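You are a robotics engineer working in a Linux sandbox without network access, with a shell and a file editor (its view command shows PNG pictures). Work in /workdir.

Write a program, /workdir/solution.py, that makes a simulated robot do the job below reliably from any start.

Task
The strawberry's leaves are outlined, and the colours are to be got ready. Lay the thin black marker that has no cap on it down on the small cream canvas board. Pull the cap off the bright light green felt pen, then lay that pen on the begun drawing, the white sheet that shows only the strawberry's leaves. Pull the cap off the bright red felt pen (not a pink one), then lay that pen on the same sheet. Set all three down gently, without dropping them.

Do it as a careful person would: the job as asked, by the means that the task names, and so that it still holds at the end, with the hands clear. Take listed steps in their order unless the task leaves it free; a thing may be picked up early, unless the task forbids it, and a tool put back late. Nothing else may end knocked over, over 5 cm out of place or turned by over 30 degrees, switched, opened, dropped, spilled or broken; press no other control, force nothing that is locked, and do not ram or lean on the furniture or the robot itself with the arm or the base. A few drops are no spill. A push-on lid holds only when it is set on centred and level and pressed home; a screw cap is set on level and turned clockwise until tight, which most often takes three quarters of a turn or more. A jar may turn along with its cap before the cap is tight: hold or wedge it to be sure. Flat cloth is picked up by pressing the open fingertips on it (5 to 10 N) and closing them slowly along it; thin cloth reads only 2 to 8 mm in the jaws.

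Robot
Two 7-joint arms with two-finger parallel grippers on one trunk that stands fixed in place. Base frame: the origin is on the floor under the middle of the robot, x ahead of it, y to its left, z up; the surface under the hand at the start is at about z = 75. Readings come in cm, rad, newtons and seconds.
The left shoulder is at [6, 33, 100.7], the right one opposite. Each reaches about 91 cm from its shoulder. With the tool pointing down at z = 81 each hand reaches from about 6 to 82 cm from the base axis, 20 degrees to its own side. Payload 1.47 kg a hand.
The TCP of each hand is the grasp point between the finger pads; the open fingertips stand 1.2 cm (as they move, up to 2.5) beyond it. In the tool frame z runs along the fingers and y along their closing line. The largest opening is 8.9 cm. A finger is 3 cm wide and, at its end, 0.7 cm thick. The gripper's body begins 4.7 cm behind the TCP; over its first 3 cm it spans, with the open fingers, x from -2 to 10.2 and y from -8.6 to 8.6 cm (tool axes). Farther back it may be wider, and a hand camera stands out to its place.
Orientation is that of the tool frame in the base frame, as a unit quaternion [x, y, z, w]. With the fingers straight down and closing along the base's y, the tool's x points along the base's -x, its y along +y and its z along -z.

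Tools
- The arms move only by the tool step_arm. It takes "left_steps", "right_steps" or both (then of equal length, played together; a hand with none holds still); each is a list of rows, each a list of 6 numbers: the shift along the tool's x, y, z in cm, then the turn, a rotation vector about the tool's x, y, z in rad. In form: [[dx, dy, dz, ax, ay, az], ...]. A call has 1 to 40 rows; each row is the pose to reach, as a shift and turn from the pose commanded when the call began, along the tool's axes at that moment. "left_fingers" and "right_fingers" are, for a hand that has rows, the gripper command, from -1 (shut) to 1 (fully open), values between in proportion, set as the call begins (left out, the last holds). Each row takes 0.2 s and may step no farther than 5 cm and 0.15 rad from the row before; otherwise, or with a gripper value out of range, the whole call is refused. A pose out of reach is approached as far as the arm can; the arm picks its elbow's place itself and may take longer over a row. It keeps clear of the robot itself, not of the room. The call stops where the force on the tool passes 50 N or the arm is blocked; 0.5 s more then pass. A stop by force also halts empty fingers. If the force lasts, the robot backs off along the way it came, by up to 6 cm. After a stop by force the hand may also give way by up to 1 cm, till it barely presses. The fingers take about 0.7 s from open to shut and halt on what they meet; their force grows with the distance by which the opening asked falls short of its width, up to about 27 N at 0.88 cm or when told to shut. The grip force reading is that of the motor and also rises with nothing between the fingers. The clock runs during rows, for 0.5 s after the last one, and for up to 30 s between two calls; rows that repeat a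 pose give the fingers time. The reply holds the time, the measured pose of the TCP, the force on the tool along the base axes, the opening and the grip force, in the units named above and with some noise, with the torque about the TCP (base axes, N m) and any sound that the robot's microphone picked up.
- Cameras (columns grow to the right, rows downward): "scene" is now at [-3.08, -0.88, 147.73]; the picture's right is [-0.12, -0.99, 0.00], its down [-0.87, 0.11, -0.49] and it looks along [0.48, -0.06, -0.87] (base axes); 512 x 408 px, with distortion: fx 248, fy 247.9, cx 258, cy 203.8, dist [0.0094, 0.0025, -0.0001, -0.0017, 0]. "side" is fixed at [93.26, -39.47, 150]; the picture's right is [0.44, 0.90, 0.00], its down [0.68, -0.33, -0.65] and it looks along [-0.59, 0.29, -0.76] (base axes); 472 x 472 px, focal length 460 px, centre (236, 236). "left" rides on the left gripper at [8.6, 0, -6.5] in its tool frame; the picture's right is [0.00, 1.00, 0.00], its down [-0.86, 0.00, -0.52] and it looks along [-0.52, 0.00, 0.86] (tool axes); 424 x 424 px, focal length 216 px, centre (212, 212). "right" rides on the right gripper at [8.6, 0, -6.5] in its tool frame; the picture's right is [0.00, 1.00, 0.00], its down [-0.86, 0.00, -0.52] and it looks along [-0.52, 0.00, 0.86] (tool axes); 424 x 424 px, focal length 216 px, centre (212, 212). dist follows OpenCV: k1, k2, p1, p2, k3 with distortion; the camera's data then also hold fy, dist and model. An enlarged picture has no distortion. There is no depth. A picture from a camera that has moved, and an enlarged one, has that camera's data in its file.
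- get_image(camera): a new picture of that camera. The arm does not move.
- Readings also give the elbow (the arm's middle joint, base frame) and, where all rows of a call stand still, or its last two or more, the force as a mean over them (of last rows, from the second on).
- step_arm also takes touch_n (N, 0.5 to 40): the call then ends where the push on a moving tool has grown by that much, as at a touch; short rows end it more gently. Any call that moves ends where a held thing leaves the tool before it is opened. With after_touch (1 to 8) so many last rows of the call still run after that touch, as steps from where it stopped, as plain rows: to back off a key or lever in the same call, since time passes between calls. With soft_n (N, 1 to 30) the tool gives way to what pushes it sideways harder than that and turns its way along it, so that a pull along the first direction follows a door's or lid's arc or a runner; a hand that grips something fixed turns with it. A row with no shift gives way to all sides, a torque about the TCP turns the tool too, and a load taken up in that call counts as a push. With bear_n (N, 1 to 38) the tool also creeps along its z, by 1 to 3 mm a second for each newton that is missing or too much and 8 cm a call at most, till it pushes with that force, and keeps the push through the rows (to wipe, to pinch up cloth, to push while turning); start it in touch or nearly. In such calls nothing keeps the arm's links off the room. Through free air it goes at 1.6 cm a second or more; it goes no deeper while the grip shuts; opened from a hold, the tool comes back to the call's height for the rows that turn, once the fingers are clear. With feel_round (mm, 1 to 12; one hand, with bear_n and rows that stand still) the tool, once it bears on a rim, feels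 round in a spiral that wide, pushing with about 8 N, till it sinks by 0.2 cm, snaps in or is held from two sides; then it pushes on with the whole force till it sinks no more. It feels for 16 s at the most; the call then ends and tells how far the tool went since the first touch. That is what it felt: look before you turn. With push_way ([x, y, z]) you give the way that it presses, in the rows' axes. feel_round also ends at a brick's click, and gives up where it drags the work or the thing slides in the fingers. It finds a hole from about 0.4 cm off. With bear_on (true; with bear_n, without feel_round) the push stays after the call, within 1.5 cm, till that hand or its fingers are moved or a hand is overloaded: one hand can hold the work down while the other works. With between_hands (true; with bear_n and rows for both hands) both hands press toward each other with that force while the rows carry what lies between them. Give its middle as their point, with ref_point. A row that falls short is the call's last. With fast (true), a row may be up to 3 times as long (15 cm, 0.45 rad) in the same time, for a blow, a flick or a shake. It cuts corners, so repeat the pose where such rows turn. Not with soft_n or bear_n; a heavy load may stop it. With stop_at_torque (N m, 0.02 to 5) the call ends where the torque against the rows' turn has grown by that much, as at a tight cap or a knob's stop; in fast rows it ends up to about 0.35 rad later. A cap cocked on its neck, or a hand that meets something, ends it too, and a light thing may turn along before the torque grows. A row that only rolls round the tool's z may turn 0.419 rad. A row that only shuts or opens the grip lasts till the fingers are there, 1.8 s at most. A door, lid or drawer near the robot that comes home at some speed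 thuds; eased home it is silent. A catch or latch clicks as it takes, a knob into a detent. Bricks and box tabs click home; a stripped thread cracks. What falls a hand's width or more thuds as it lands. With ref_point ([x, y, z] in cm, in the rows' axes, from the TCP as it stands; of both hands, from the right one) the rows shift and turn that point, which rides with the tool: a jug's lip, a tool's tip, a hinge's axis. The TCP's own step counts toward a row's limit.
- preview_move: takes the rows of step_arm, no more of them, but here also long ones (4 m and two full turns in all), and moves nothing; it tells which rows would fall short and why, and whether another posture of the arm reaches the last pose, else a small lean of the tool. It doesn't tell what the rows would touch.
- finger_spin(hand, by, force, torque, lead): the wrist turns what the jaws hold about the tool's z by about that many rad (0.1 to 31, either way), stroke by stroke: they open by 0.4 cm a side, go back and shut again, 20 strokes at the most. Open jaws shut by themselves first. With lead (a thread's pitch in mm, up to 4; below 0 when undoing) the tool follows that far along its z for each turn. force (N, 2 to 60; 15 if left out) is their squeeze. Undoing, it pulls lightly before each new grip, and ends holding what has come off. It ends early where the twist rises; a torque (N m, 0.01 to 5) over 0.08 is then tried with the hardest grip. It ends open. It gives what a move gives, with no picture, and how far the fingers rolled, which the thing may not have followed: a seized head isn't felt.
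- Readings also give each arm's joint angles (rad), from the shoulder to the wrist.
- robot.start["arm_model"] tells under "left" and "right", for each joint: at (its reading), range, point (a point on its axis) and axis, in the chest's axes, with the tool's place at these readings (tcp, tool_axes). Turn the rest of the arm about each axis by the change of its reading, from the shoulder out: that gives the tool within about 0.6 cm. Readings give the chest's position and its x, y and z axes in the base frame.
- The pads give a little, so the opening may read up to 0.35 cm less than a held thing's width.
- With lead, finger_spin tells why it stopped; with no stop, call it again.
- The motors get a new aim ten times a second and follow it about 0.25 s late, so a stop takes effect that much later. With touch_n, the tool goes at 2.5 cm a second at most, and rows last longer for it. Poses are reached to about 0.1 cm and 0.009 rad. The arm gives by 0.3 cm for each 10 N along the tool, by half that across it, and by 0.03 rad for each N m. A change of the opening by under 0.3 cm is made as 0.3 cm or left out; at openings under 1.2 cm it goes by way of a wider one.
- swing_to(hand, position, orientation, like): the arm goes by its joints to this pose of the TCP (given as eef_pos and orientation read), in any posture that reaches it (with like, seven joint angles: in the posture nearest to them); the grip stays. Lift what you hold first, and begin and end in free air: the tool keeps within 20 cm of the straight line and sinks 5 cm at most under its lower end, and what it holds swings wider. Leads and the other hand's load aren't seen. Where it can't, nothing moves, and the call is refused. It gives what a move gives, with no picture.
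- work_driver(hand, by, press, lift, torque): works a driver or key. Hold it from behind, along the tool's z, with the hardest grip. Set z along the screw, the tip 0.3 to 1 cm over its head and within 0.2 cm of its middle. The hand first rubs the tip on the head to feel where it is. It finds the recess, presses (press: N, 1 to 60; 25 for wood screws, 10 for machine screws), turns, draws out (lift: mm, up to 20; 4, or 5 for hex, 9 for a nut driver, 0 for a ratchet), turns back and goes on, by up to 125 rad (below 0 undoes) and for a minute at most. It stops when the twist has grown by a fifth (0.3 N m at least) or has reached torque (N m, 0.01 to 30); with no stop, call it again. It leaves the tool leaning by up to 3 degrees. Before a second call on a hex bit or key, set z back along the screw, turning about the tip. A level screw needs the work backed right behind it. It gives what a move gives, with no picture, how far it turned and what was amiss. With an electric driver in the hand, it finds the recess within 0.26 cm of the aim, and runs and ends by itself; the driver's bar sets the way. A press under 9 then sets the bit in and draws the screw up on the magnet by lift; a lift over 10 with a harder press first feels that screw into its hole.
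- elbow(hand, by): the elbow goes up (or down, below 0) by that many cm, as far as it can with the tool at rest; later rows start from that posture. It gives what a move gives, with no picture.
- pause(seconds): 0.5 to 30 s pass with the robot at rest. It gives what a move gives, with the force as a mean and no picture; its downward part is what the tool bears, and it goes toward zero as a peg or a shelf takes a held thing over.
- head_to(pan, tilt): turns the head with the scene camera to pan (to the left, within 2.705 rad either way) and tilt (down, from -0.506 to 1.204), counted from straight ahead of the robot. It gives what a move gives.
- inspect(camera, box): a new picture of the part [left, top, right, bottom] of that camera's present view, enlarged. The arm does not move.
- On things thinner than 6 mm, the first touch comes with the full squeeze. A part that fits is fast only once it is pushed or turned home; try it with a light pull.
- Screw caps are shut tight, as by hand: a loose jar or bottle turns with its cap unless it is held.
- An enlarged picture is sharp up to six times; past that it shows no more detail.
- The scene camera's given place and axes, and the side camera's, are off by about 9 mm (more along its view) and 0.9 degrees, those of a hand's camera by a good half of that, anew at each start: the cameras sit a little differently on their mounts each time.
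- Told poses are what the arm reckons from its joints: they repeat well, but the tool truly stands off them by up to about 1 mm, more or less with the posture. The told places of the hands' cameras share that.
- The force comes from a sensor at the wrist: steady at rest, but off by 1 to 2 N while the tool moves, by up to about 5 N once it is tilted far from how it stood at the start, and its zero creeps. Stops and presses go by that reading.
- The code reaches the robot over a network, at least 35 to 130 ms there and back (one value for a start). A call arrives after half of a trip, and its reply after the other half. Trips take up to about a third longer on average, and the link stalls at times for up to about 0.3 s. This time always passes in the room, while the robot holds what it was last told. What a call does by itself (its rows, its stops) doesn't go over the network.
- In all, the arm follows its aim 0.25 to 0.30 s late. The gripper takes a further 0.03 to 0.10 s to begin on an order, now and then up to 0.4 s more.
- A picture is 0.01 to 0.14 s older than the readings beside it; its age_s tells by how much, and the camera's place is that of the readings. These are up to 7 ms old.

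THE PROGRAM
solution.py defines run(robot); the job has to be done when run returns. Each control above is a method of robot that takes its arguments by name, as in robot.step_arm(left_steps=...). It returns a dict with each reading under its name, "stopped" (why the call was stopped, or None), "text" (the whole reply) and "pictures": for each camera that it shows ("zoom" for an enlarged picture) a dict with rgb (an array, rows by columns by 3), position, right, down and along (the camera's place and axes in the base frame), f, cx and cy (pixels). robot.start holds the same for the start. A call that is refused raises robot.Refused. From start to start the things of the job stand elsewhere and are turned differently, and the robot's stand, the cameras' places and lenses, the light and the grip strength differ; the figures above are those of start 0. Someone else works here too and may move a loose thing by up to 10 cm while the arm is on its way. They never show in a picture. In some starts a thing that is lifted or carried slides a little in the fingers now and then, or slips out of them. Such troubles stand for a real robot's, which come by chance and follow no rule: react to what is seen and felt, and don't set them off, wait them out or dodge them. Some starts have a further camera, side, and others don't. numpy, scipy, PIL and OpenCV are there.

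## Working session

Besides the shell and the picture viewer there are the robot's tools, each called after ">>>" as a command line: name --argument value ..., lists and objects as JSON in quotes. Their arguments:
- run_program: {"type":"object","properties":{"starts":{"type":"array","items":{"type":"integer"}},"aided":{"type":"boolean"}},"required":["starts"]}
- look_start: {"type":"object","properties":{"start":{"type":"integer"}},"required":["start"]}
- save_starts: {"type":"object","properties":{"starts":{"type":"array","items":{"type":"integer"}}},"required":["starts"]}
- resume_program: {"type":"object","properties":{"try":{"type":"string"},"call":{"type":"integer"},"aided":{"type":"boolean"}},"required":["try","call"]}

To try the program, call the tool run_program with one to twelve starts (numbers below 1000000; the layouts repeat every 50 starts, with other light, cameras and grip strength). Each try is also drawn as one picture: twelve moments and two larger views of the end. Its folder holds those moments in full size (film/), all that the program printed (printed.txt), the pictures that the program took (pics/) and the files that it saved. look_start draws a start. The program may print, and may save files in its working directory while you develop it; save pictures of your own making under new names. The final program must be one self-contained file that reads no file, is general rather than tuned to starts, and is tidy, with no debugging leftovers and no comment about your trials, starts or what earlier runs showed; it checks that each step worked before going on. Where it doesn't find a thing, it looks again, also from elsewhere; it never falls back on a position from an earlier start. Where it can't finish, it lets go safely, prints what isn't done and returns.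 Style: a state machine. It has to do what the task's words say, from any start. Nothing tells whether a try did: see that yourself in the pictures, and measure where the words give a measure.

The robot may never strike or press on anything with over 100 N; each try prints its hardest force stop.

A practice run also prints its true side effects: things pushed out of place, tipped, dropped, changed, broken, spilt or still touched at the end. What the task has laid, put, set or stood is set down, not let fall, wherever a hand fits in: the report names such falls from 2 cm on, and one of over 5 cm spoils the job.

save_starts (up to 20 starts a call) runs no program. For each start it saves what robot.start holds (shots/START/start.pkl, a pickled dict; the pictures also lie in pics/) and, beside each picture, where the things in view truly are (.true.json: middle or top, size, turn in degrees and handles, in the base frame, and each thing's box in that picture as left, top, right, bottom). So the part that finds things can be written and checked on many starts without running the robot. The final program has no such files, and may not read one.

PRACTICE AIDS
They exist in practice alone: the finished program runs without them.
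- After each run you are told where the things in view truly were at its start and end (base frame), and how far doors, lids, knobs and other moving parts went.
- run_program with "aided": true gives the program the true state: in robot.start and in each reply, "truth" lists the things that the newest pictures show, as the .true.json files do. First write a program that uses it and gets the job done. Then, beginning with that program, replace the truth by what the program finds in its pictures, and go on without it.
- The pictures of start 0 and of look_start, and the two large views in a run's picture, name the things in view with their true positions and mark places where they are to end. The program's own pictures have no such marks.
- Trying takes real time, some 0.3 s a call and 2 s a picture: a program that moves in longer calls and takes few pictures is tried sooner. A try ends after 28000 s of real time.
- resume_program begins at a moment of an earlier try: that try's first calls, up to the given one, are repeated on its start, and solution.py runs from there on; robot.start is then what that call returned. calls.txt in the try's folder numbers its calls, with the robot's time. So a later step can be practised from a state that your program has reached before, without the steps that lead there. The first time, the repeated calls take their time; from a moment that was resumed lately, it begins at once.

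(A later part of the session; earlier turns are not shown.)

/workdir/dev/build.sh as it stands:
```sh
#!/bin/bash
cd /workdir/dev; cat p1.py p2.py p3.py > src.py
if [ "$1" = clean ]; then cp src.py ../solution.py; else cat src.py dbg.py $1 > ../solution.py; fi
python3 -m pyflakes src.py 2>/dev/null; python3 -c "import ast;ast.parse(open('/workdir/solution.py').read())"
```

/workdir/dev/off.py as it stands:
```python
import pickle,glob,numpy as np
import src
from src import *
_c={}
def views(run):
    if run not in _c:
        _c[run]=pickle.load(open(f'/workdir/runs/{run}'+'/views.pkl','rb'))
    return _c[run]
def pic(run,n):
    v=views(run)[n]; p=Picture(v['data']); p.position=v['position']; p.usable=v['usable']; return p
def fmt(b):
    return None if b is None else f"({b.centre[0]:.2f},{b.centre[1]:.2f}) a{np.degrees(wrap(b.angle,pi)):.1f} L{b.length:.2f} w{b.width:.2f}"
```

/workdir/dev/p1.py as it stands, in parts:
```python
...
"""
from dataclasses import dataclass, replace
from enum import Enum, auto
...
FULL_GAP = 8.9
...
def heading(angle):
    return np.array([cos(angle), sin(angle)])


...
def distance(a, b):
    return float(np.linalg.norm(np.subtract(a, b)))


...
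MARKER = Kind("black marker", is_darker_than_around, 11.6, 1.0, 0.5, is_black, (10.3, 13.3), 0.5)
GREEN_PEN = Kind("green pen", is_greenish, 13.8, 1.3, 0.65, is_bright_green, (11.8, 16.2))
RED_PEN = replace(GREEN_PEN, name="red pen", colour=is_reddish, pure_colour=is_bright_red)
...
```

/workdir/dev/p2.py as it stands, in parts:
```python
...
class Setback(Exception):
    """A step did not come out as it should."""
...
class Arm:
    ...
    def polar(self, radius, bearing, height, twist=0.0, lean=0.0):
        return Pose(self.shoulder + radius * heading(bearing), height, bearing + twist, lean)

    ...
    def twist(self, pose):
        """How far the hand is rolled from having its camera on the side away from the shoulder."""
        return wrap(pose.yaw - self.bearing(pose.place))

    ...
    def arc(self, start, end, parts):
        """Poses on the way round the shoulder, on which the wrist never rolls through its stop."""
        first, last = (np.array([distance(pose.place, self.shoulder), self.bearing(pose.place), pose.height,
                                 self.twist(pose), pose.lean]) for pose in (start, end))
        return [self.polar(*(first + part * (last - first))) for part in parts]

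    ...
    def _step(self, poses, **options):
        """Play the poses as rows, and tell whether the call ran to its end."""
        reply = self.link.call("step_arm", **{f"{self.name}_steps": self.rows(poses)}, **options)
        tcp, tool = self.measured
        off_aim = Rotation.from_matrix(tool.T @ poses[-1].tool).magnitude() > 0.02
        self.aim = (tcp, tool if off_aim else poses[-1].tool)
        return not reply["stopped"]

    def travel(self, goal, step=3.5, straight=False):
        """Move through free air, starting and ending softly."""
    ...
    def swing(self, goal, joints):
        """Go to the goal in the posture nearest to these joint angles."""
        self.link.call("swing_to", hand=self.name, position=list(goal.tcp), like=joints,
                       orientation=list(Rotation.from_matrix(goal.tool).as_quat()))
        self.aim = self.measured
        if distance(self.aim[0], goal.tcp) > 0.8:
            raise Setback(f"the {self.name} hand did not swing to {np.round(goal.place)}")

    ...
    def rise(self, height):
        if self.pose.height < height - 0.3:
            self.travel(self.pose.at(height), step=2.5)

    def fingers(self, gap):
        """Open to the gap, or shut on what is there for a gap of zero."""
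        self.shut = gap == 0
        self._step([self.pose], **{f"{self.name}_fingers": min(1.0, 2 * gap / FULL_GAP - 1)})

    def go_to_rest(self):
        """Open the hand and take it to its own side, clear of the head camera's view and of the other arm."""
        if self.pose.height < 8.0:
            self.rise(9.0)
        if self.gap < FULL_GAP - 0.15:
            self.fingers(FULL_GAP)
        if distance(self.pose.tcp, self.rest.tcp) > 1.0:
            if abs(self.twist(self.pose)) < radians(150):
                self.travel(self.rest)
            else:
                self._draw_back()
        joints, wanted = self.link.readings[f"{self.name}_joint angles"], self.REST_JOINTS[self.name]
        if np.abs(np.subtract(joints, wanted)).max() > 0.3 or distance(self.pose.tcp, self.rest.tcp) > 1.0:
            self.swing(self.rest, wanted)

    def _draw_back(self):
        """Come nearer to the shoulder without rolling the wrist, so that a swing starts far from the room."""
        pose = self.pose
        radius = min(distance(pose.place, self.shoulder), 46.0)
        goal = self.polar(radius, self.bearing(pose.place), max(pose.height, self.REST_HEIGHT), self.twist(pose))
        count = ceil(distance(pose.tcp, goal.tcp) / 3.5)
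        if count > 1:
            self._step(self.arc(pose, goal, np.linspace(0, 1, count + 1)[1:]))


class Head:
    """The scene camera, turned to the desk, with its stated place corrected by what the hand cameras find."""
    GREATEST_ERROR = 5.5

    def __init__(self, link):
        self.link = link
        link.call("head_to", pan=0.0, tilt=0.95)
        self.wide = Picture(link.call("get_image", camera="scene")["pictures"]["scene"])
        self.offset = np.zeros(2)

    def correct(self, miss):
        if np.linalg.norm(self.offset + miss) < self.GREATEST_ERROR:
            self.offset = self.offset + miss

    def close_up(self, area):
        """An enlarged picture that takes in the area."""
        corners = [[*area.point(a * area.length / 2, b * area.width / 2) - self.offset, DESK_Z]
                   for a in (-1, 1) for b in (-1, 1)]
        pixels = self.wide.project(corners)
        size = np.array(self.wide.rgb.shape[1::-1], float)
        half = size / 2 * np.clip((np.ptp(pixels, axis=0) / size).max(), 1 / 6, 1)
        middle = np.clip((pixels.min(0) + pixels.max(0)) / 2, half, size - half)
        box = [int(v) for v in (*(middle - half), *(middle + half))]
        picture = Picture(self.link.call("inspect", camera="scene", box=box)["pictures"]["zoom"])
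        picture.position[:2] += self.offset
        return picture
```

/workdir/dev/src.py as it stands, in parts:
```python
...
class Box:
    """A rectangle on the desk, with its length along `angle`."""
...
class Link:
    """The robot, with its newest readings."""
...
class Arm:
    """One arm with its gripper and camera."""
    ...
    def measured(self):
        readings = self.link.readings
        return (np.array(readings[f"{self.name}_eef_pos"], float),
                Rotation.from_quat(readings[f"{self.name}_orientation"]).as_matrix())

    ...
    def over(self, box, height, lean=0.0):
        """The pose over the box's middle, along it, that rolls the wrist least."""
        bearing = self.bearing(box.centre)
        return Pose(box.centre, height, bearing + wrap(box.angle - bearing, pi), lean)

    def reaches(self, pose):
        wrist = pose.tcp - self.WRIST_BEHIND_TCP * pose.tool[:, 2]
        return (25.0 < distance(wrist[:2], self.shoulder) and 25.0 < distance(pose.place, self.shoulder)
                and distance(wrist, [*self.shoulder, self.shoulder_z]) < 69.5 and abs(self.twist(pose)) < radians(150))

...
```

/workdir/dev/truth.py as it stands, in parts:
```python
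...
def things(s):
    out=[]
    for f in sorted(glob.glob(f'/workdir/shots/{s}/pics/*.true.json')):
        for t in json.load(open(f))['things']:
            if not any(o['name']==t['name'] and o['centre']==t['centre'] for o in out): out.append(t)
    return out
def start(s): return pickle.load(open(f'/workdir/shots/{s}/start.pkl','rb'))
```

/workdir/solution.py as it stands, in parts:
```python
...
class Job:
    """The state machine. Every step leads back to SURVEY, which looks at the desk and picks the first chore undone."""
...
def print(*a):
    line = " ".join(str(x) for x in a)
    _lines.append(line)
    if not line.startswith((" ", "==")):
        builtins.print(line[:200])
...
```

View /workdir/runs/013_start265/film.png

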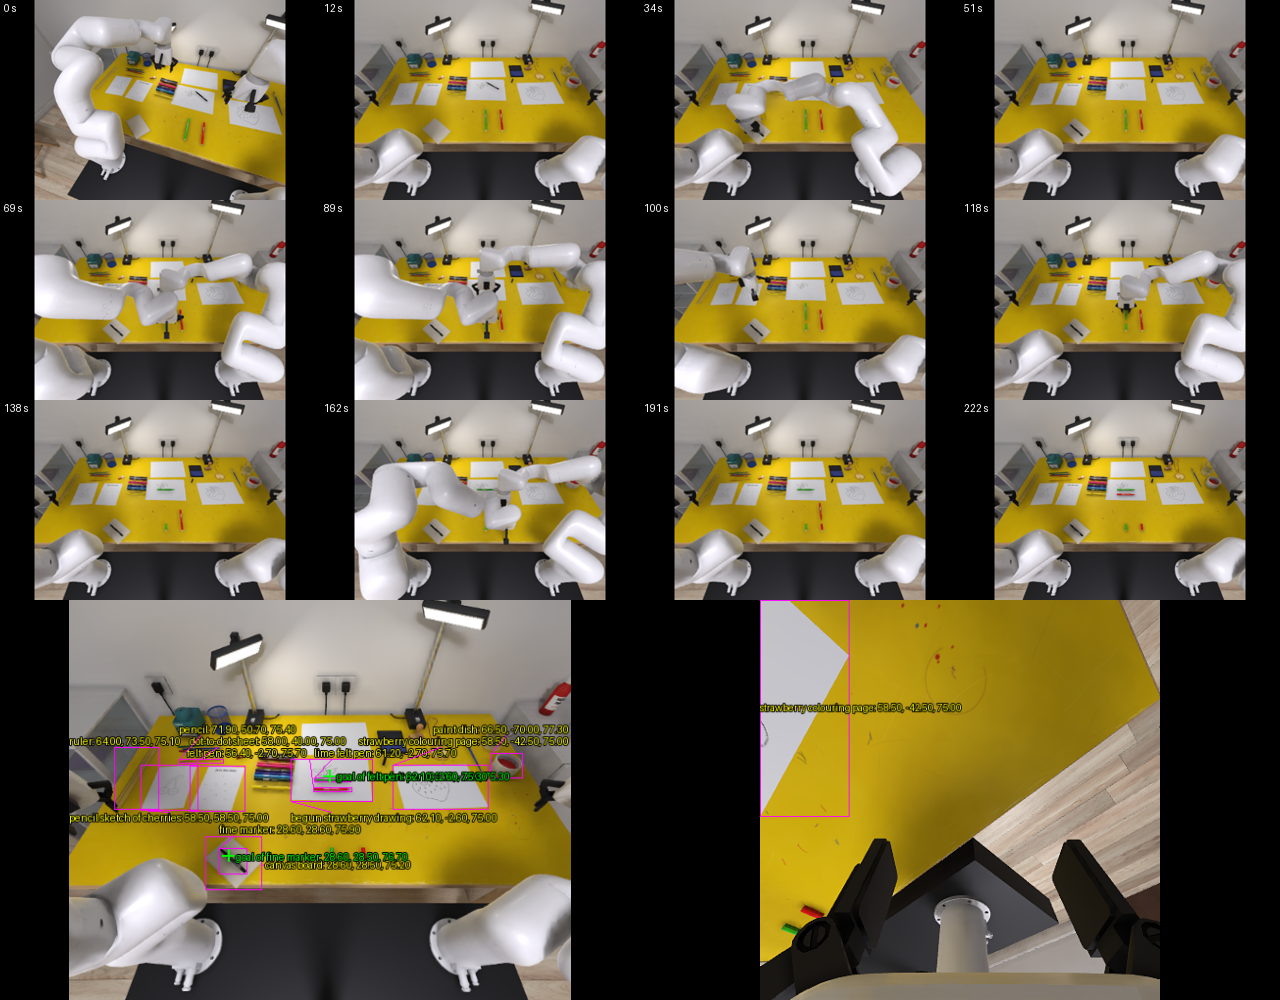

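```bash
cd /workdir/dev && python3 - <<'E'
s=open('p2.py').read()
old=s[s.index("    def go_to_rest(self):"):s.index("class Head:")]
new='''    def go_to_rest(self):
        """Open the hand and take it to its own side, clear of the head camera's view and of the other arm."""
        if self.pose.height < 8.0:
            self.rise(9.0)
        if self.gap < FULL_GAP - 0.15:
            self.fingers(FULL_GAP)
        if distance(self.pose.tcp, self.rest.tcp) > 1.0 and abs(self.twist(self.pose)) < radians(150):
            with suppress(Setback):
                self.travel(self.rest)
        joints, wanted = self.link.readings[f"{self.name}_joint angles"], self.REST_JOINTS[self.name]
        if np.abs(np.subtract(joints, wanted)).max() < 0.3 and distance(self.pose.tcp, self.rest.tcp) < 1.0:
            return
        for part in (0.0, 0.0, 0.3, 0.5):
            with suppress(Setback):
                self._draw_back(part)
                self.swing(self.rest, wanted)
                return
        raise Setback(f"the {self.name} hand found no way to its rest")

    def _draw_back(self, part):
        """Come nearer to the shoulder, and this part of the way round to the rest, without rolling the wrist."""
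        pose = self.pose
        bearing = (1 - part) * self.bearing(pose.place) + part * self.bearing(self.rest.place)
        goal = self.polar(min(distance(pose.place, self.shoulder), 46.0), bearing,
                          max(pose.height, self.REST_HEIGHT), self.twist(pose))
        count = ceil(distance(pose.tcp, goal.tcp) / 3.0)
        if count > 1:
            self._step(self.arc(pose, goal, np.linspace(0, 1, count + 1)[1:]))


'''
s=s.replace(old,new)
open('p2.py','w').write(s)
s=open('p1.py').read()
s=s.replace("from dataclasses import","from contextlib import suppress\nfrom dataclasses import")
open('p1.py','w').write(s)
E
ls; cat > faults.py <<'E'

# ---- fault injection (development only)
_rng = None
def _shift(lo=3.0, hi=10.0):
    return _rng.uniform(lo, hi) * heading(_rng.uniform(0, 2 * pi))
_plan0, _travel0, _pick0 = Job.make_plan, Job.travel_holding, Job.pick_up
_todo = set()
def _plan(self):
    c = self.chore
    for key, kind in (("thing", c.thing), ("support", c.support)):
        tag = (key, c.thing.name, c.capped)
        if tag in _todo:
            _todo.discard(tag); d = _shift()
            self.places[kind] = replace(self.places[kind], centre=self.places[kind].centre + d)
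            print("FAULT belief", kind.name, np.round(d, 1))
    return _plan0(self)
def _travel(self, goal, step=2.5):
    tag = ("slip", self.chore.thing.name, False); arm = self.plan.arm
    if tag in _todo and distance(goal.place, arm.pose.place) > 8:
        _todo.discard(tag)
        mid = arm.arc(arm.pose, goal, [_rng.uniform(0.05, 0.95)])[0]
        arm.travel(mid, step); arm.fingers(2.5); arm.fingers(0)
        print("FAULT slip", self.chore.thing.name, np.round(mid.place, 1))
    return _travel0(self, goal, step)
def _pick(self):
    tag = ("late", self.chore.thing.name, False); k = self.chore.thing
    if tag in _todo:
        _todo.discard(tag); d = _shift(1.5, 6.0)
        self.places[k] = replace(self.places[k], centre=self.places[k].centre + d)
        print("FAULT late move", k.name, np.round(d, 1))
    return _pick0(self)
Job.make_plan, Job.travel_holding, Job.pick_up = _plan, _travel, _pick
_run0 = run
def run(robot):
    global _rng
    _rng = np.random.default_rng(int(robot.start["pictures"]["scene"]["rgb"].sum()) + SALT)
    every = [(k, t.name, False) for k in ("thing", "support", "slip", "late") for t in (MARKER, GREEN_PEN, RED_PEN)]
    every += [("thing", t.name, True) for t in (GREEN_PEN, RED_PEN)]
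    _todo.clear(); _todo.update(t for t in every if _rng.random() < (0.6 if t[0] == "slip" or "marker" in t[1] else 0.3))
    _run0(robot)
SALT = 0
E
./build.sh faults.py; tail -5 ../solution.py
```

```text
build.sh
col.py
dbg.py
e1.py
ev2.py
ev_board.py
kin.py
log.sh
m.png
m0.png
m1.png
m2.png
m3.png
mont.py
off.py
p1.py
p1_v1.py
p2.py
p2_v1.py
p2_v2.py
p3.py
p3_v2.py
show.py
src.py
t1.py
t2.py
t3.py
t4.py
t5.py
truth.py
    every = [(k, t.name, False) for k in ("thing", "support", "slip", "late") for t in (MARKER, GREEN_PEN, RED_PEN)]
    every += [("thing", t.name, True) for t in (GREEN_PEN, RED_PEN)]
    _todo.clear(); _todo.update(t for t in every if _rng.random() < (0.6 if t[0] == "slip" or "marker" in t[1] else 0.3))
    _run0(robot)
SALT = 0
```

>>> run_program --starts '[100,103,105,108,111,113,117,124]'

```text
start 100: the program ran to its end; ended at 257 s after 135 calls; force stops 0; side effects: none; picture: runs/014_start100/film.png
truly, at the start (base frame, cm): fine marker middle [70.4, -17.6, 75.5], turned 142.0 degrees; canvas board middle [32.7, 6.8, 75.2], turned 68.0 degrees; lime felt pen middle [41.1, -12.0, 75.6], turned -90.0 degrees; begun strawberry drawing middle [67.1, -12.6, 75.0], its own corners [[57.0, 2.5, 75.0], [56.3, -27.1, 75.0], [77.2, -27.7, 75.0], [78.0, 2.0, 75.0]], 100% lying open; felt pen middle [41.1, -22.0, 75.6], turned -90.0 degrees; felt pen middle [62.1, 10.5, 75.6], turned -3.0 degrees; felt pen cap middle [61.8, 4.7, 75.6], turned -3.0 degrees; forest felt pen middle [66.2, 10.3, 75.6], turned -4.0 degrees; sky felt pen middle [67.6, 10.5, 75.6], turned -4.0 degrees; navy felt pen middle [69.0, 10.5, 75.6], turned 86.0 degrees; forest felt pen cap middle [65.8, 4.6, 75.6], turned -4.0 degrees; sky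 felt pen cap middle [67.2, 4.8, 75.6], turned -4.0 degrees; felt pen middle [70.5, 10.5, 75.6], turned -4.0 degrees; navy felt pen cap middle [68.5, 4.7, 75.6], turned 86.0 degrees; felt pen cap middle [70.1, 4.7, 75.6], turned -4.0 degrees; dot-to-dot sheet middle [63.0, 30.0, 75.0], its own corners [[52.9, 37.9, 75.0], [52.1, 23.2, 75.0], [73.1, 22.1, 75.0], [73.9, 36.8, 75.0]], 100% lying open
truly, at the end (base frame, cm): fine marker middle [32.6, 6.7, 75.9], turned 158.0 degrees; canvas board middle [32.7, 6.8, 75.2], turned 68.0 degrees; lime felt pen middle [63.6, -12.6, 75.7], turned -18.0 degrees; begun strawberry drawing middle [67.1, -12.6, 75.0], its own corners [[57.0, 2.6, 75.0], [56.1, -27.1, 75.0], [77.1, -27.7, 75.0], [78.0, 1.9, 75.0]], 100% lying open; felt pen middle [70.3, -13.3, 75.7], turned -3.0 degrees; right table drawer middle [48.7, -45.0, 65.5], slid to 0.0 (shut 0.0, open 32.0); strawberry colouring page middle [63.5, -52.5, 75.0], its own corners [[52.5, -38.0, 75.0], [53.5, -67.7, 75.0], [74.5, -67.0, 75.0], [73.5, -37.3, 75.0]], 100% lying open; pencil sketch of cherries middle [63.5, 48.5, 75.0], its own corners [[52.5, 55.1, 75.0], [53.5, 40.4, 75.0], [74.5, 41.9, 75.0], [73.5, 56.6, 75.0]], 100% lying open; felt pen cap middle [35.3, -22.0, 75.6], turned -90.0 degrees; ruler middle [69.0, 63.5, 75.1], turned -2.0 degrees
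truly, parts that move: left table drawer slides from 0 (shut) to 320 (open) mm: 0 at the start, 0 to 0 on the way, 0 at the end; right table drawer slides from 0 (shut) to 320 (open) mm: 0 at the start, 0 to 0 on the way, 0 at the end
FAULT belief canvas board [2.5 3.5]
FAULT late move black marker [-5.7 -0.7]
PICK_UP: the black marker is not in the right hand
FAULT slip green pen [ 63.5 -12.1]
CARRY: the green pen is not in the right hand
FAULT belief begun drawing [-0.2  6.7]
FAULT late move red pen [ 3.5 -0.2]
FAULT slip red pen [ 61.7 -13.9]
CARRY: the red pen is not in the right hand
Done: the marker lies on the board and both uncapped pens lie on the drawing.
head [0.16 0.66] eye [[-0.08, -0.36, 0.39], [0.16, 0.21, 0.37]]

start 103: the program ran to its end; ended at 327 s after 162 calls; force stops 0; side effects: none; picture: runs/014_start103/film.png
truly, at the start (base frame, cm): fine marker middle [65.4, -7.6, 75.5], turned 142.0 degrees; canvas board middle [38.6, 12.8, 75.2], turned 29.0 degrees; lime felt pen middle [36.0, -2.0, 75.6], turned -90.0 degrees; begun strawberry drawing middle [62.1, -2.6, 75.0], its own corners [[52.0, 12.5, 75.0], [51.2, -17.2, 75.0], [72.2, -17.7, 75.0], [73.0, 12.0, 75.0]], 100% lying open; felt pen middle [36.0, -12.0, 75.6], turned -90.0 degrees; strawberry colouring page middle [58.5, -42.5, 75.0], its own corners [[47.5, -28.0, 75.0], [48.5, -57.7, 75.0], [69.5, -57.0, 75.0], [68.5, -27.3, 75.0]], 100% lying open; felt pen cap middle [56.8, 14.7, 75.6], turned -3.0 degrees; fine marker cap middle [70.8, -24.2, 75.7], turned 70.0 degrees; felt pen middle [57.1, 20.5, 75.6], turned -3.0 degrees; forest felt pen cap middle [60.8, 14.6, 75.6], turned -4.0 degrees; sky felt pen cap middle [62.2, 14.8, 75.6],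 turned -4.0 degrees; navy felt pen cap middle [63.5, 14.7, 75.6], turned 86.0 degrees; forest felt pen middle [61.2, 20.3, 75.6], turned -4.0 degrees; lime felt pen cap middle [30.3, -2.0, 75.6], turned -90.0 degrees; felt pen cap middle [65.1, 14.7, 75.6], turned -4.0 degrees; sky felt pen middle [62.6, 20.5, 75.6], turned -4.0 degrees
truly, at the end (base frame, cm): fine marker middle [38.9, 12.9, 75.9], turned 119.0 degrees; canvas board middle [38.6, 12.8, 75.2], turned 29.0 degrees; lime felt pen middle [62.5, -3.0, 75.7], turned -2.0 degrees; begun strawberry drawing middle [62.1, -2.6, 75.0], its own corners [[51.8, 12.4, 75.0], [51.4, -17.3, 75.0], [72.4, -17.6, 75.0], [72.8, 12.1, 75.0]], 100% lying open; felt pen middle [57.5, -3.2, 75.7], turned -1.0 degrees; pencil sketch of cherries middle [58.5, 58.5, 75.0], its own corners [[47.5, 65.1, 75.0], [48.6, 50.4, 75.0], [69.5, 51.8, 75.0], [68.5, 66.6, 75.0]], 100% lying open; strawberry colouring page middle [58.5, -42.5, 75.0], its own corners [[47.5, -28.0, 75.0], [48.5, -57.7, 75.0], [69.5, -57.0, 75.0], [68.5, -27.3, 75.0]], 100% lying open; dot-to-dot sheet middle [58.0, 40.0, 75.0], its own corners [[47.9, 47.9, 75.0], [47.1, 33.2, 75.0], [68.1, 32.0, 75.0], [68.9, 46.8, 75.0]], 100% lying open; ruler middle [64.0, 73.5, 75.1], turned -2.0 degrees; paint dish middle [66.5, -70.0, 77.3], turned -90.0 degrees; pencil middle [71.9, 50.7, 75.4], turned 4.0 degrees
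truly, parts that move: ink pad lid turns from 0 (shut) to 180 (open) degrees: 180 at the start, 180 to 180 on the way, 180 at the end
FAULT belief black marker [7.3 0.9]
FAULT late move black marker [0.3 3.4]
PICK_UP: the black marker is not in the right hand
FAULT slip black marker [42.4 11.6]
CARRY: the black marker is not in the right hand
FAULT belief green pen [-1.  -4.6]
FAULT belief begun drawing [-0.2  6.5]
FAULT belief red pen [-3.  -5.2]
FAULT belief begun drawing [-2.   5.8]
FAULT late move red pen [1.  2.7]
PICK_UP: the red pen is not in the right hand
Done: the marker lies on the board and both uncapped pens lie on the drawing.
head [ 0.38 -0.33] eye [[-0.32, 0.29, 0.59], [-0.05, -0.23, 0.65]]

start 105: the program ran to its end; ended at 309 s after 162 calls; force stops 0; side effects: none; picture: runs/014_start105/film.png
truly, at the start (base frame, cm): fine marker middle [65.4, -17.6, 75.5], turned 142.0 degrees; canvas board middle [32.2, 6.7, 75.2], turned -78.0 degrees; lime felt pen middle [36.0, -12.0, 75.6], turned -90.0 degrees; begun strawberry drawing middle [62.1, -12.6, 75.0], its own corners [[52.0, 2.5, 75.0], [51.2, -27.2, 75.0], [72.2, -27.7, 75.0], [73.0, 2.0, 75.0]], 100% lying open; felt pen middle [36.0, -22.0, 75.6], turned -90.0 degrees; felt pen middle [57.1, 10.5, 75.6], turned -3.0 degrees; forest felt pen middle [61.2, 10.3, 75.6], turned -4.0 degrees; sky felt pen middle [62.6, 10.5, 75.6], turned -4.0 degrees; navy felt pen middle [64.0, 10.5, 75.6], turned 86.0 degrees; felt pen cap middle [56.8, 4.7, 75.6], turned -3.0 degrees; felt pen middle [65.5, 10.5, 75.6], turned -4.0 degrees; felt pen cap middle [30.3, -22.0, 75.6], turned -90.0 degrees; forest felt pen cap middle [60.8, 4.6, 75.6], turned -4.0 degrees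; sky felt pen cap middle [62.2, 4.8, 75.6], turned -4.0 degrees; navy felt pen cap middle [63.5, 4.7, 75.6], turned 86.0 degrees; magenta felt pen cap middle [68.6, 15.2, 75.6], turned -5.0 degrees
truly, at the end (base frame, cm): fine marker middle [32.1, 6.6, 75.9], turned -168.0 degrees; canvas board middle [32.2, 6.7, 75.2], turned -78.0 degrees; lime felt pen middle [62.6, -13.1, 75.7], turned -1.0 degrees; begun strawberry drawing middle [62.1, -12.6, 75.0], its own corners [[52.0, 2.5, 75.0], [51.2, -27.2, 75.0], [72.2, -27.7, 75.0], [73.0, 2.0, 75.0]], 100% lying open; felt pen middle [57.7, -13.1, 75.7], turned -1.0 degrees; strawberry colouring page middle [58.5, -52.5, 75.0], its own corners [[47.5, -38.0, 75.0], [48.5, -67.7, 75.0], [69.5, -67.0, 75.0], [68.5, -37.3, 75.0]], 100% lying open; pencil sketch of cherries middle [58.5, 48.5, 75.0], its own corners [[47.5, 55.1, 75.0], [48.5, 40.4, 75.0], [69.5, 41.8, 75.0], [68.5, 56.6, 75.0]], 100% lying open; ruler middle [64.0, 63.5, 75.1], turned -2.0 degrees; felt pen cap middle [30.2, -22.0, 75.6], turned -90.0 degrees; dot-to-dot sheet middle [58.0, 30.0, 75.0], its own corners [[47.9, 37.9, 75.0], [47.1, 23.2, 75.0], [68.1, 22.0, 75.0], [68.9, 36.8, 75.0]], 100% lying open; paint dish middle [66.5, -80.0, 77.3], turned -90.0 degrees
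truly, parts that move: ink pad lid turns from 0 (shut) to 180 (open) degrees: 180 at the start, 180 to 180 on the way, 180 at the end
FAULT belief black marker [0.3 4.1]
FAULT belief canvas board [ 3.4 -8.1]
FAULT belief green pen [-5.3  1.7]
FAULT slip green pen [ 44.8 -11.7]
CARRY: the green pen is not in the right hand
FAULT belief red pen [-1.  -6.9]
FAULT belief red pen [-1.7  9.6]
FAULT late move red pen [5.4 0.5]
FAULT slip red pen [ 49.8 -19.7]
CARRY: the red pen is not in the right hand
Done: the marker lies on the board and both uncapped pens lie on the drawing.
head [ 0.54 -0.54] eye [[-0.37, -0.05, 0.69], [0.15, -0.3, 0.17]]

start 108: the program ran to its end; ended at 292 s after 152 calls; force stops 0; side effects: none; picture: runs/014_start108/film.png
truly, at the start (base frame, cm): fine marker middle [65.4, -17.6, 75.5], turned 142.0 degrees; canvas board middle [40.5, 2.0, 75.2], turned -174.0 degrees; lime felt pen middle [36.1, -12.0, 75.6], turned -90.0 degrees; begun strawberry drawing middle [62.1, -12.6, 75.0], its own corners [[52.0, 2.5, 75.0], [51.3, -27.1, 75.0], [72.2, -27.7, 75.0], [73.0, 2.0, 75.0]], 100% lying open; felt pen middle [36.1, -22.0, 75.6], turned -90.0 degrees; felt pen cap middle [56.8, 4.7, 75.6], turned -3.0 degrees; felt pen middle [57.1, 10.5, 75.6], turned -3.0 degrees; forest felt pen cap middle [60.8, 4.6, 75.6], turned -4.0 degrees; sky felt pen cap middle [62.2, 4.8, 75.6], turned -4.0 degrees; forest felt pen middle [61.2, 10.3, 75.6], turned -4.0 degrees; navy felt pen cap middle [63.5, 4.7, 75.6], turned 86.0 degrees; sky felt pen middle [62.6, 10.5, 75.6], turned -4.0 degrees; navy felt pen middle [64.0, 10.5, 75.6], turned 86.0 degrees; felt pen cap middle [65.1, 4.7, 75.6], turned -4.0 degrees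; strawberry colouring page middle [58.5, -52.5, 75.0], its own corners [[47.5, -38.0, 75.0], [48.5, -67.7, 75.0], [69.5, -67.0, 75.0], [68.5, -37.3, 75.0]], 100% lying open; felt pen middle [65.5, 10.5, 75.6], turned -4.0 degrees
truly, at the end (base frame, cm): fine marker middle [40.4, 1.5, 75.9], turned 96.0 degrees; canvas board middle [40.5, 2.0, 75.2], turned -174.0 degrees; lime felt pen middle [62.5, -13.2, 75.7], turned -2.0 degrees; begun strawberry drawing middle [62.1, -12.6, 75.0], its own corners [[52.0, 2.5, 75.0], [51.3, -27.1, 75.0], [72.2, -27.7, 75.0], [73.0, 2.0, 75.0]], 100% lying open; felt pen middle [58.1, -13.0, 75.7], turned -2.0 degrees; strawberry colouring page middle [58.5, -52.5, 75.0], its own corners [[47.5, -38.0, 75.0], [48.5, -67.7, 75.0], [69.5, -67.0, 75.0], [68.5, -37.3, 75.0]], 100% lying open; pencil sketch of cherries middle [58.5, 48.5, 75.0], its own corners [[47.5, 55.1, 75.0], [48.5, 40.4, 75.0], [69.5, 41.9, 75.0], [68.5, 56.6, 75.0]], 100% lying open; ruler middle [64.0, 63.5, 75.1], turned -2.0 degrees; felt pen cap middle [30.3, -22.0, 75.6], turned -90.0 degrees; dot-to-dot sheet middle [58.0, 30.0, 75.0], its own corners [[47.9, 37.9, 75.0], [47.1, 23.2, 75.0], [68.1, 22.1, 75.0], [68.9, 36.8, 75.0]], 100% lying open; paint dish middle [66.5, -80.0, 77.3], turned -90.0 degrees
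FAULT belief canvas board [-1.1  2.9]
FAULT late move black marker [-4.  3.]
PICK_UP: the black marker is not in the right hand
FAULT belief red pen [9.1 1.2]
FAULT belief begun drawing [-5.   0.2]
FAULT late move red pen [-1.4  1.1]
PICK_UP: the right fingers came down on something beside the red pen
FAULT slip red pen [ 44.3 -20.7]
CARRY: the red pen is not in the right hand
Done: the marker lies on the board and both uncapped pens lie on the drawing.
head [ 0.03 -0.98] eye [[0.08, 0.38, 0.29], [-0.0, 0.03, -0.24]]

start 111: the program ran to its end; ended at 283 s after 147 calls; force stops 0; side effects: none; picture: runs/014_start111/film.png
truly, at the start (base frame, cm): fine marker middle [70.4, -12.6, 75.5], turned 142.0 degrees; canvas board middle [41.1, 6.7, 75.2], turned 93.0 degrees; lime felt pen middle [41.0, -7.0, 75.6], turned -90.0 degrees; begun strawberry drawing middle [67.1, -7.6, 75.0], its own corners [[57.0, 7.5, 75.0], [56.2, -22.2, 75.0], [77.2, -22.7, 75.0], [78.0, 7.0, 75.0]], 100% lying open; felt pen middle [41.0, -17.0, 75.6], turned -90.0 degrees; felt pen cap middle [61.8, 9.7, 75.6], turned -3.0 degrees; felt pen cap middle [35.3, -17.0, 75.6], turned -90.0 degrees; felt pen middle [62.1, 15.5, 75.6], turned -3.0 degrees; lime felt pen cap middle [35.3, -7.0, 75.6], turned -90.0 degrees; forest felt pen cap middle [65.8, 9.6, 75.6], turned -4.0 degrees; forest felt pen middle [66.2, 15.3, 75.6], turned -4.0 degrees; sky felt pen cap middle [67.2, 9.8, 75.6], turned -4.0 degrees; sky felt pen middle [67.6, 15.5, 75.6], turned -4.0 degrees; navy felt pen cap middle [68.5, 9.7, 75.6], turned 86.0 degrees; navy felt pen middle [69.0, 15.5, 75.6], turned 86.0 degrees; felt pen cap middle [70.1, 9.7, 75.6], turned -4.0 degrees
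truly, at the end (base frame, cm): fine marker middle [41.1, 7.4, 75.9], turned -178.0 degrees; canvas board middle [41.1, 6.7, 75.2], turned 93.0 degrees; lime felt pen middle [67.6, -7.9, 75.7], turned 0.0 degrees; begun strawberry drawing middle [67.1, -7.6, 75.0], its own corners [[57.0, 7.5, 75.0], [56.2, -22.2, 75.0], [77.2, -22.7, 75.0], [78.0, 7.0, 75.0]], 100% lying open; felt pen middle [62.3, -4.3, 75.7], turned -1.0 degrees; pencil sketch of cherries middle [63.5, 53.5, 75.0], its own corners [[52.5, 60.1, 75.0], [53.6, 45.4, 75.0], [74.5, 46.8, 75.0], [73.5, 61.6, 75.0]], 100% lying open; right table drawer middle [48.7, -40.0, 65.5], slid to 0.0 (shut 0.0, open 32.0); strawberry colouring page middle [63.5, -47.5, 75.0], its own corners [[52.5, -33.0, 75.0], [53.5, -62.7, 75.0], [74.5, -62.0, 75.0], [73.5, -32.3, 75.0]], 100% lying open; ruler middle [69.0, 68.5, 75.1], turned -2.0 degrees; dot-to-dot sheet middle [63.0, 35.0, 75.0], its own corners [[52.9, 42.9, 75.0], [52.1, 28.1, 75.0], [73.1, 27.0, 75.0], [73.9, 41.8, 75.0]], 100% lying open; left table drawer middle [48.7, 30.0, 65.5], slid to 0.0 (shut 0.0, open 32.0)
truly, parts that move: right table drawer slides from 0 (shut) to 320 (open) mm: 0 at the start, 0 to 0 on the way, 0 at the end; left table drawer slides from 0 (shut) to 320 (open) mm: 0 at the start, 0 to 0 on the way, 0 at the end
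FAULT slip black marker [53.1  2.5]
CARRY: the black marker is not in the right hand
FAULT belief green pen [1.6 4.3]
FAULT slip green pen [52.9 -6.5]
CARRY: the green pen is not in the right hand
FAULT late move red pen [-3.6  0.7]
Done: the marker lies on the board and both uncapped pens lie on the drawing.
head [ 0.22 -1.14] eye [[-0.07, 0.34, 1.14], [-0.85, -0.19, 0.35]]

start 113: the program ran to its end; ended at 339 s after 186 calls; force stops 0; side effects: none; picture: runs/014_start113/film.png
truly, at the start (base frame, cm): fine marker middle [65.4, -12.6, 75.5], turned 142.0 degrees; canvas board middle [35.5, 22.2, 75.2], turned 98.0 degrees; lime felt pen middle [36.0, -7.0, 75.6], turned -90.0 degrees; begun strawberry drawing middle [62.1, -7.6, 75.0], its own corners [[52.0, 7.5, 75.0], [51.2, -22.2, 75.0], [72.2, -22.7, 75.0], [73.0, 7.0, 75.0]], 100% lying open; felt pen middle [36.0, -17.0, 75.6], turned -90.0 degrees; navy felt pen middle [64.0, 15.5, 75.6], turned 86.0 degrees; felt pen middle [65.5, 15.5, 75.6], turned -4.0 degrees; sky felt pen middle [62.6, 15.5, 75.6], turned -4.0 degrees; forest felt pen middle [61.2, 15.3, 75.6], turned -4.0 degrees; magenta felt pen middle [68.1, 14.5, 75.6], turned -5.0 degrees; salmon felt pen middle [69.6, 15.2, 75.6], turned -5.0 degrees; felt pen cap middle [65.1, 9.7, 75.6], turned -4.0 degrees; navy felt pen cap middle [63.5, 9.7, 75.6], turned 86.0 degrees; sky felt pen cap middle [62.2, 9.8, 75.6], turned -4.0 degrees; forest felt pen cap middle [60.8, 9.6, 75.6], turned -4.0 degrees; magenta felt pen cap middle [68.6, 20.2, 75.6], turned -5.0 degrees
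truly, at the end (base frame, cm): fine marker middle [35.4, 22.5, 75.9], turned -172.0 degrees; canvas board middle [35.5, 22.2, 75.2], turned 98.0 degrees; lime felt pen middle [62.7, -8.5, 75.7], turned -2.0 degrees; begun strawberry drawing middle [62.5, -7.8, 75.0], its own corners [[52.5, 7.4, 75.0], [51.5, -22.3, 75.0], [72.4, -23.1, 75.0], [73.5, 6.6, 75.0]], 100% lying open; felt pen middle [57.8, -8.6, 75.7], turned 179.0 degrees; pencil sketch of cherries middle [58.5, 53.5, 75.0], its own corners [[47.5, 60.1, 75.0], [48.6, 45.4, 75.0], [69.5, 46.8, 75.0], [68.5, 61.6, 75.0]], 100% lying open; strawberry colouring page middle [58.5, -47.5, 75.0], its own corners [[47.5, -33.0, 75.0], [48.5, -62.7, 75.0], [69.5, -62.0, 75.0], [68.5, -32.3, 75.0]], 100% lying open; ruler middle [64.0, 68.5, 75.1], turned -2.0 degrees; dot-to-dot sheet middle [58.0, 35.0, 75.0], its own corners [[47.9, 42.9, 75.0], [47.1, 28.2, 75.0], [68.1, 27.0, 75.0], [68.9, 41.8, 75.0]], 100% lying open; paint dish middle [66.5, -75.0, 77.3], turned -90.0 degrees
truly, parts that move: ink pad lid turns from 0 (shut) to 180 (open) degrees: 180 at the start, 180 to 180 on the way, 180 at the end
FAULT late move black marker [2.3 1.2]
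FAULT belief green pen [-2.  3.]
FAULT late move green pen [1.4 4.9]
PICK_UP: the green pen is not in the right hand
FAULT belief red pen [7.1 6.2]
FAULT belief begun drawing [-0.3 -8.9]
FAULT slip red pen [ 45.5 -15.2]
CARRY: the red pen is not in the right hand
Done: the marker lies on the board and both uncapped pens lie on the drawing.
head [1.01 1.14] eye [[0.27, -0.57, 0.72], [0.01, -0.07, -0.34]]

start 117: the program ran to its end; ended at 320 s after 179 calls; force stops 0; side effects: none; picture: runs/014_start117/film.png
truly, at the start (base frame, cm): fine marker middle [65.4, -12.6, 75.5], turned 142.0 degrees; canvas board middle [28.2, 21.4, 75.2], turned 163.0 degrees; lime felt pen middle [36.0, -7.0, 75.6], turned -90.0 degrees; begun strawberry drawing middle [62.1, -7.6, 75.0], its own corners [[52.0, 7.5, 75.0], [51.2, -22.2, 75.0], [72.2, -22.7, 75.0], [73.0, 7.0, 75.0]], 100% lying open; felt pen middle [36.0, -17.0, 75.6], turned -90.0 degrees; fine marker cap middle [70.8, -29.2, 75.7], turned 70.0 degrees; ink pad middle [78.9, -34.0, 75.6], turned -90.0 degrees; felt pen middle [57.1, 15.5, 75.6], turned -3.0 degrees; strawberry colouring page middle [58.5, -47.5, 75.0], its own corners [[47.5, -33.0, 75.0], [48.5, -62.7, 75.0], [69.5, -62.0, 75.0], [68.5, -32.3, 75.0]], 100% lying open; felt pen cap middle [56.8, 9.7, 75.6], turned -3.0 degrees; forest felt pen middle [61.2, 15.3, 75.6], turned -4.0 degrees; forest felt pen cap middle [60.8, 9.6, 75.6], turned -4.0 degrees; sky felt pen middle [62.6, 15.5, 75.6], turned -4.0 degrees; sky felt pen cap middle [62.2, 9.8, 75.6], turned -4.0 degrees; navy felt pen middle [64.0, 15.5, 75.6], turned 86.0 degrees; navy felt pen cap middle [63.5, 9.7, 75.6], turned 86.0 degrees
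truly, at the end (base frame, cm): fine marker middle [27.9, 20.9, 75.9], turned 73.0 degrees; canvas board middle [28.2, 21.4, 75.2], turned 163.0 degrees; lime felt pen middle [62.7, -8.2, 75.7], turned 0.0 degrees; begun strawberry drawing middle [62.4, -8.1, 75.0], its own corners [[52.3, 7.1, 75.0], [51.5, -22.6, 75.0], [72.5, -23.2, 75.0], [73.3, 6.5, 75.0]], 100% lying open; felt pen middle [56.9, -8.2, 75.7], turned 0.0 degrees; pencil sketch of cherries middle [58.5, 53.5, 75.0], its own corners [[47.5, 60.1, 75.0], [48.6, 45.4, 75.0], [69.5, 46.8, 75.0], [68.5, 61.6, 75.0]], 100% lying open; strawberry colouring page middle [58.5, -47.5, 75.0], its own corners [[47.5, -33.0, 75.0], [48.5, -62.7, 75.0], [69.5, -62.0, 75.0], [68.5, -32.3, 75.0]], 100% lying open; ruler middle [64.0, 68.5, 75.1], turned -2.0 degrees; dot-to-dot sheet middle [58.0, 35.0, 75.0], its own corners [[47.9, 42.9, 75.0], [47.1, 28.2, 75.0], [68.1, 27.0, 75.0], [68.9, 41.8, 75.0]], 100% lying open; paint dish middle [66.5, -75.0, 77.3], turned -90.0 degrees
FAULT belief canvas board [-0.1  3.5]
FAULT late move black marker [1.  5.9]
PICK_UP: the black marker is not in the right hand
FAULT slip black marker [55.6  2.4]
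CARRY: the black marker is not in the right hand
FAULT belief green pen [-1.8 -8. ]
FAULT belief green pen [-7.  -4.3]
FAULT late move green pen [-1.6  1.3]
PICK_UP: the right fingers came down on something beside the green pen
FAULT belief red pen [5.4 0.1]
Done: the marker lies on the board and both uncapped pens lie on the drawing.
head [ 0.2  -1.62] eye [[-0.04, -0.09, 0.28], [0.13, -0.36, 0.19]]

start 124: the program ran to its end; ended at 320 s after 165 calls; force stops 0; side effects: none; picture: runs/014_start124/film.png
truly, at the start (base frame, cm): fine marker middle [65.4, -12.6, 75.5], turned 142.0 degrees; canvas board middle [34.7, 17.7, 75.2], turned -167.0 degrees; lime felt pen middle [36.0, -7.0, 75.6], turned -90.0 degrees; begun strawberry drawing middle [62.1, -7.6, 75.0], its own corners [[52.0, 7.5, 75.0], [51.2, -22.2, 75.0], [72.2, -22.7, 75.0], [73.0, 7.0, 75.0]], 100% lying open; felt pen middle [36.0, -17.0, 75.6], turned -90.0 degrees; felt pen middle [57.1, 15.5, 75.6], turned -3.0 degrees; felt pen cap middle [56.8, 9.7, 75.6], turned -3.0 degrees; forest felt pen middle [61.2, 15.3, 75.6], turned -4.0 degrees; sky felt pen middle [62.6, 15.5, 75.6], turned -4.0 degrees; forest felt pen cap middle [60.8, 9.6, 75.6], turned -4.0 degrees; navy felt pen middle [64.0, 15.5, 75.6], turned 86.0 degrees; sky felt pen cap middle [62.2, 9.8, 75.6], turned -4.0 degrees; felt pen middle [65.5, 15.5, 75.6], turned -4.0 degrees; navy felt pen cap middle [63.5, 9.7, 75.6], turned 86.0 degrees; felt pen cap middle [65.1, 9.7, 75.6], turned -4.0 degrees; strawberry colouring page middle [58.5, -47.5, 75.0], its own corners [[47.5, -33.0, 75.0], [48.5, -62.7, 75.0], [69.5, -62.0, 75.0], [68.5, -32.3, 75.0]], 100% lying open
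truly, at the end (base frame, cm): fine marker middle [34.8, 17.8, 75.9], turned 103.0 degrees; canvas board middle [34.7, 17.7, 75.2], turned -167.0 degrees; lime felt pen middle [62.1, -7.8, 75.7], turned -2.0 degrees; begun strawberry drawing middle [61.6, -7.2, 75.0], its own corners [[51.5, 8.0, 75.0], [50.7, -21.7, 75.0], [71.7, -22.3, 75.0], [72.5, 7.4, 75.0]], 100% lying open; felt pen middle [56.8, -7.6, 75.7], turned -2.0 degrees; pencil sketch of cherries middle [58.5, 53.5, 75.0], its own corners [[47.5, 60.1, 75.0], [48.6, 45.4, 75.0], [69.5, 46.8, 75.0], [68.5, 61.6, 75.0]], 100% lying open; strawberry colouring page middle [58.5, -47.5, 75.0], its own corners [[47.5, -33.0, 75.0], [48.5, -62.7, 75.0], [69.5, -62.0, 75.0], [68.5, -32.3, 75.0]], 100% lying open; ruler middle [64.0, 68.5, 75.1], turned -2.0 degrees; dot-to-dot sheet middle [58.0, 35.0, 75.0], its own corners [[47.9, 42.9, 75.0], [47.1, 28.2, 75.0], [68.1, 27.0, 75.0], [68.9, 41.8, 75.0]], 100% lying open; paint dish middle [66.5, -75.0, 77.3], turned -90.0 degrees
truly, parts that move: ink pad lid turns from 0 (shut) to 180 (open) degrees: 180 at the start, 180 to 180 on the way, 180 at the end
FAULT belief black marker [6.1 3.7]
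FAULT late move black marker [ 1.7 -0.7]
PICK_UP: the black marker is not in the right hand
FAULT belief green pen [-3.4  7.2]
FAULT belief green pen [5.1 2. ]
FAULT late move green pen [-1.2 -1.3]
PICK_UP: the right fingers came down on something beside the green pen
FAULT slip green pen [44.9 -6.7]
CARRY: the green pen is not in the right hand
FAULT belief red pen [6.2 7.2]
FAULT belief red pen [-2.1 -6.9]
Done: the marker lies on the board and both uncapped pens lie on the drawing.
head [-0.59  0.56] eye [[0.1, -0.52, 0.31], [-0.37, -0.26, 0.25]]
```

```bash
cd /workdir/dev && cat truth.py | head -30; cat > t6.py <<'E'
from off import *
from truth import things
import pickle
st=pickle.load(open(sorted(glob.glob('/workdir/shots/*/start.pkl'))[0],'rb'))
class R: start=st
L=Link(R); arms=[Arm(L,'right'),Arm(L,'left')]
print([ (a.shoulder,a.shoulder_z) for a in arms]); print(st['arm_model']['left']['range'])
for s in range(30):
    try: T=things(s)
    except Exception as e: print(s,'?'); continue
    b=[t for t in T if t['name']=='canvas board'][0]
    print(s,np.round(b['centre'][:2],1),round(b['yaw']),[round(distance(a.shoulder,b['centre'][:2]),1) for a in arms])
for x in range(22,52,2):
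    row=''
    for y in range(-10,60,2):
        c=0
        for ang in range(0,180,15):
            box=Box(np.array([x,y],float),radians(ang),11.6,1)
            c+=any(a.reaches(a.over(box,3,radians(l))) for a in arms for l in (0,-6))
        row+='#' if c==12 else ('.' if c==0 else '+')
    print(x,row)
E
python3 t6.py
```

```text
import json,glob,pickle,os
def things(s):
    out=[]
    for f in sorted(glob.glob(f'/workdir/shots/{s}/pics/*.true.json')):
        for t in json.load(open(f))['things']:
            if not any(o['name']==t['name'] and o['centre']==t['centre'] for o in out): out.append(t)
    return out
def start(s): return pickle.load(open(f'/workdir/shots/{s}/start.pkl','rb'))
[(array([  5.99, -33.  ]), np.float64(100.73)), (array([ 5.99, 33.  ]), np.float64(100.73))]
[[-3.05433, 3.05433], [-2.02458, 2.05949], [-3.05433, 3.05433], [-0.05236, 3.15905], [-3.05433, 3.05433], [-1.65806, 3.10669], [-3.05433, 3.05433]]
0 [32.7  6.8] 68 [47.9, 37.4]
1 [35.9 31.4] -82 [71.0, 30.0]
2 [37.  19.1] 107 [60.6, 34.0]
3 [38.6 12.8] 29 [56.2, 38.4]
4 [35.6 22.2] 32 [62.6, 31.5]
5 [32.2  6.7] -78 [47.6, 37.1]
6 [31.7 31.3] -131 [69.2, 25.8]
7 [30.9  5.1] -56 [45.5, 37.4]
8 [40.5  2. ] -174 [49.2, 46.4]
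9 [42.1  4.2] -86 [51.8, 46.2]
10 [28.9 26.4] -82 [63.7, 23.8]
11 [41.1  6.7] 93 [53.0, 43.9]
12 [40.9  6.9] 59 [53.0, 43.6]
13 [35.5 22.2] 98 [62.6, 31.4]
14 [39.2 21.9] 105 [64.2, 35.0]
15 [28.6 28.5] 52 [65.5, 23.1]
16 [35.2  6.8] 163 [49.4, 39.2]
17 [28.2 21.4] 163 [58.8, 25.1]
18 [32.5 29.3] 36 [67.7, 26.8]
19 [28.7 30.6] -169 [67.5, 22.8]
20 [28.7 15.6] -138 [53.6, 28.6]
21 [38.1 44.8] 8 [84.2, 34.2]
22 [33.4  0.9] -150 [43.6, 42.2]
23 [33.5  9.3] 45 [50.5, 36.3]
24 [34.7 17.7] -167 [58.3, 32.5]
25 [34.7  3.6] -13 [46.5, 41.1]
26 [33.2  2.7] -15 [44.9, 40.7]
27 [40.1 29.7] -103 [71.4, 34.3]
28 [36.5  7.4] 110 [50.6, 39.8]
29 [28.2 26.7] -157 [63.7, 23.1]
22 #######################+........###
24 ######################++.......####
26 ######################++.....######
28 ######################+.....#######
30 ######################+..##########
32 ###################################
34 ###################################
36 ###################################
38 ###################################
40 ###################################
42 ###################################
44 ###################################
46 ###################################
48 ###################################
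50 ###################################
```

```bash
cd /workdir/dev && cat > e2.py <<'E'

def run(robot):
    link = Link(robot); arms = Arm(link, "right"), Arm(link, "left")
    for a in arms: a.go_to_rest()
    a = arms[1]
    for radius in (24, 22, 20, 18, 16):
        for bearing, twist in ((0.3, 0.0), (0.3, 1.4), (-0.1, -1.4), (0.6, 0.5)):
            for h in (9.0, 3.0, 1.3, 3.0):
                try:
                    goal = a.polar(radius, bearing, h, twist); a.travel(goal)
                    if h != 3.0:
                        builtins.print(radius, bearing, twist, h, round(distance(a.measured[0], goal.tcp), 2), np.round(link.readings["left_joint angles"], 1).tolist(), link.readings["left_wrist_force"]) if (bearing, twist) == (0.3, 1.4) else None
                except Setback as s:
                    builtins.print(radius, bearing, twist, h, "FAIL", s, round(distance(a.measured[0], goal.tcp), 2), link.readings["text"][-200:].replace("\n", " | "))
                    break
    a.go_to_rest()
    open("log.txt", "w").write("\n".join(_lines))
E
./build.sh e2.py
```

```text
(no output)
```

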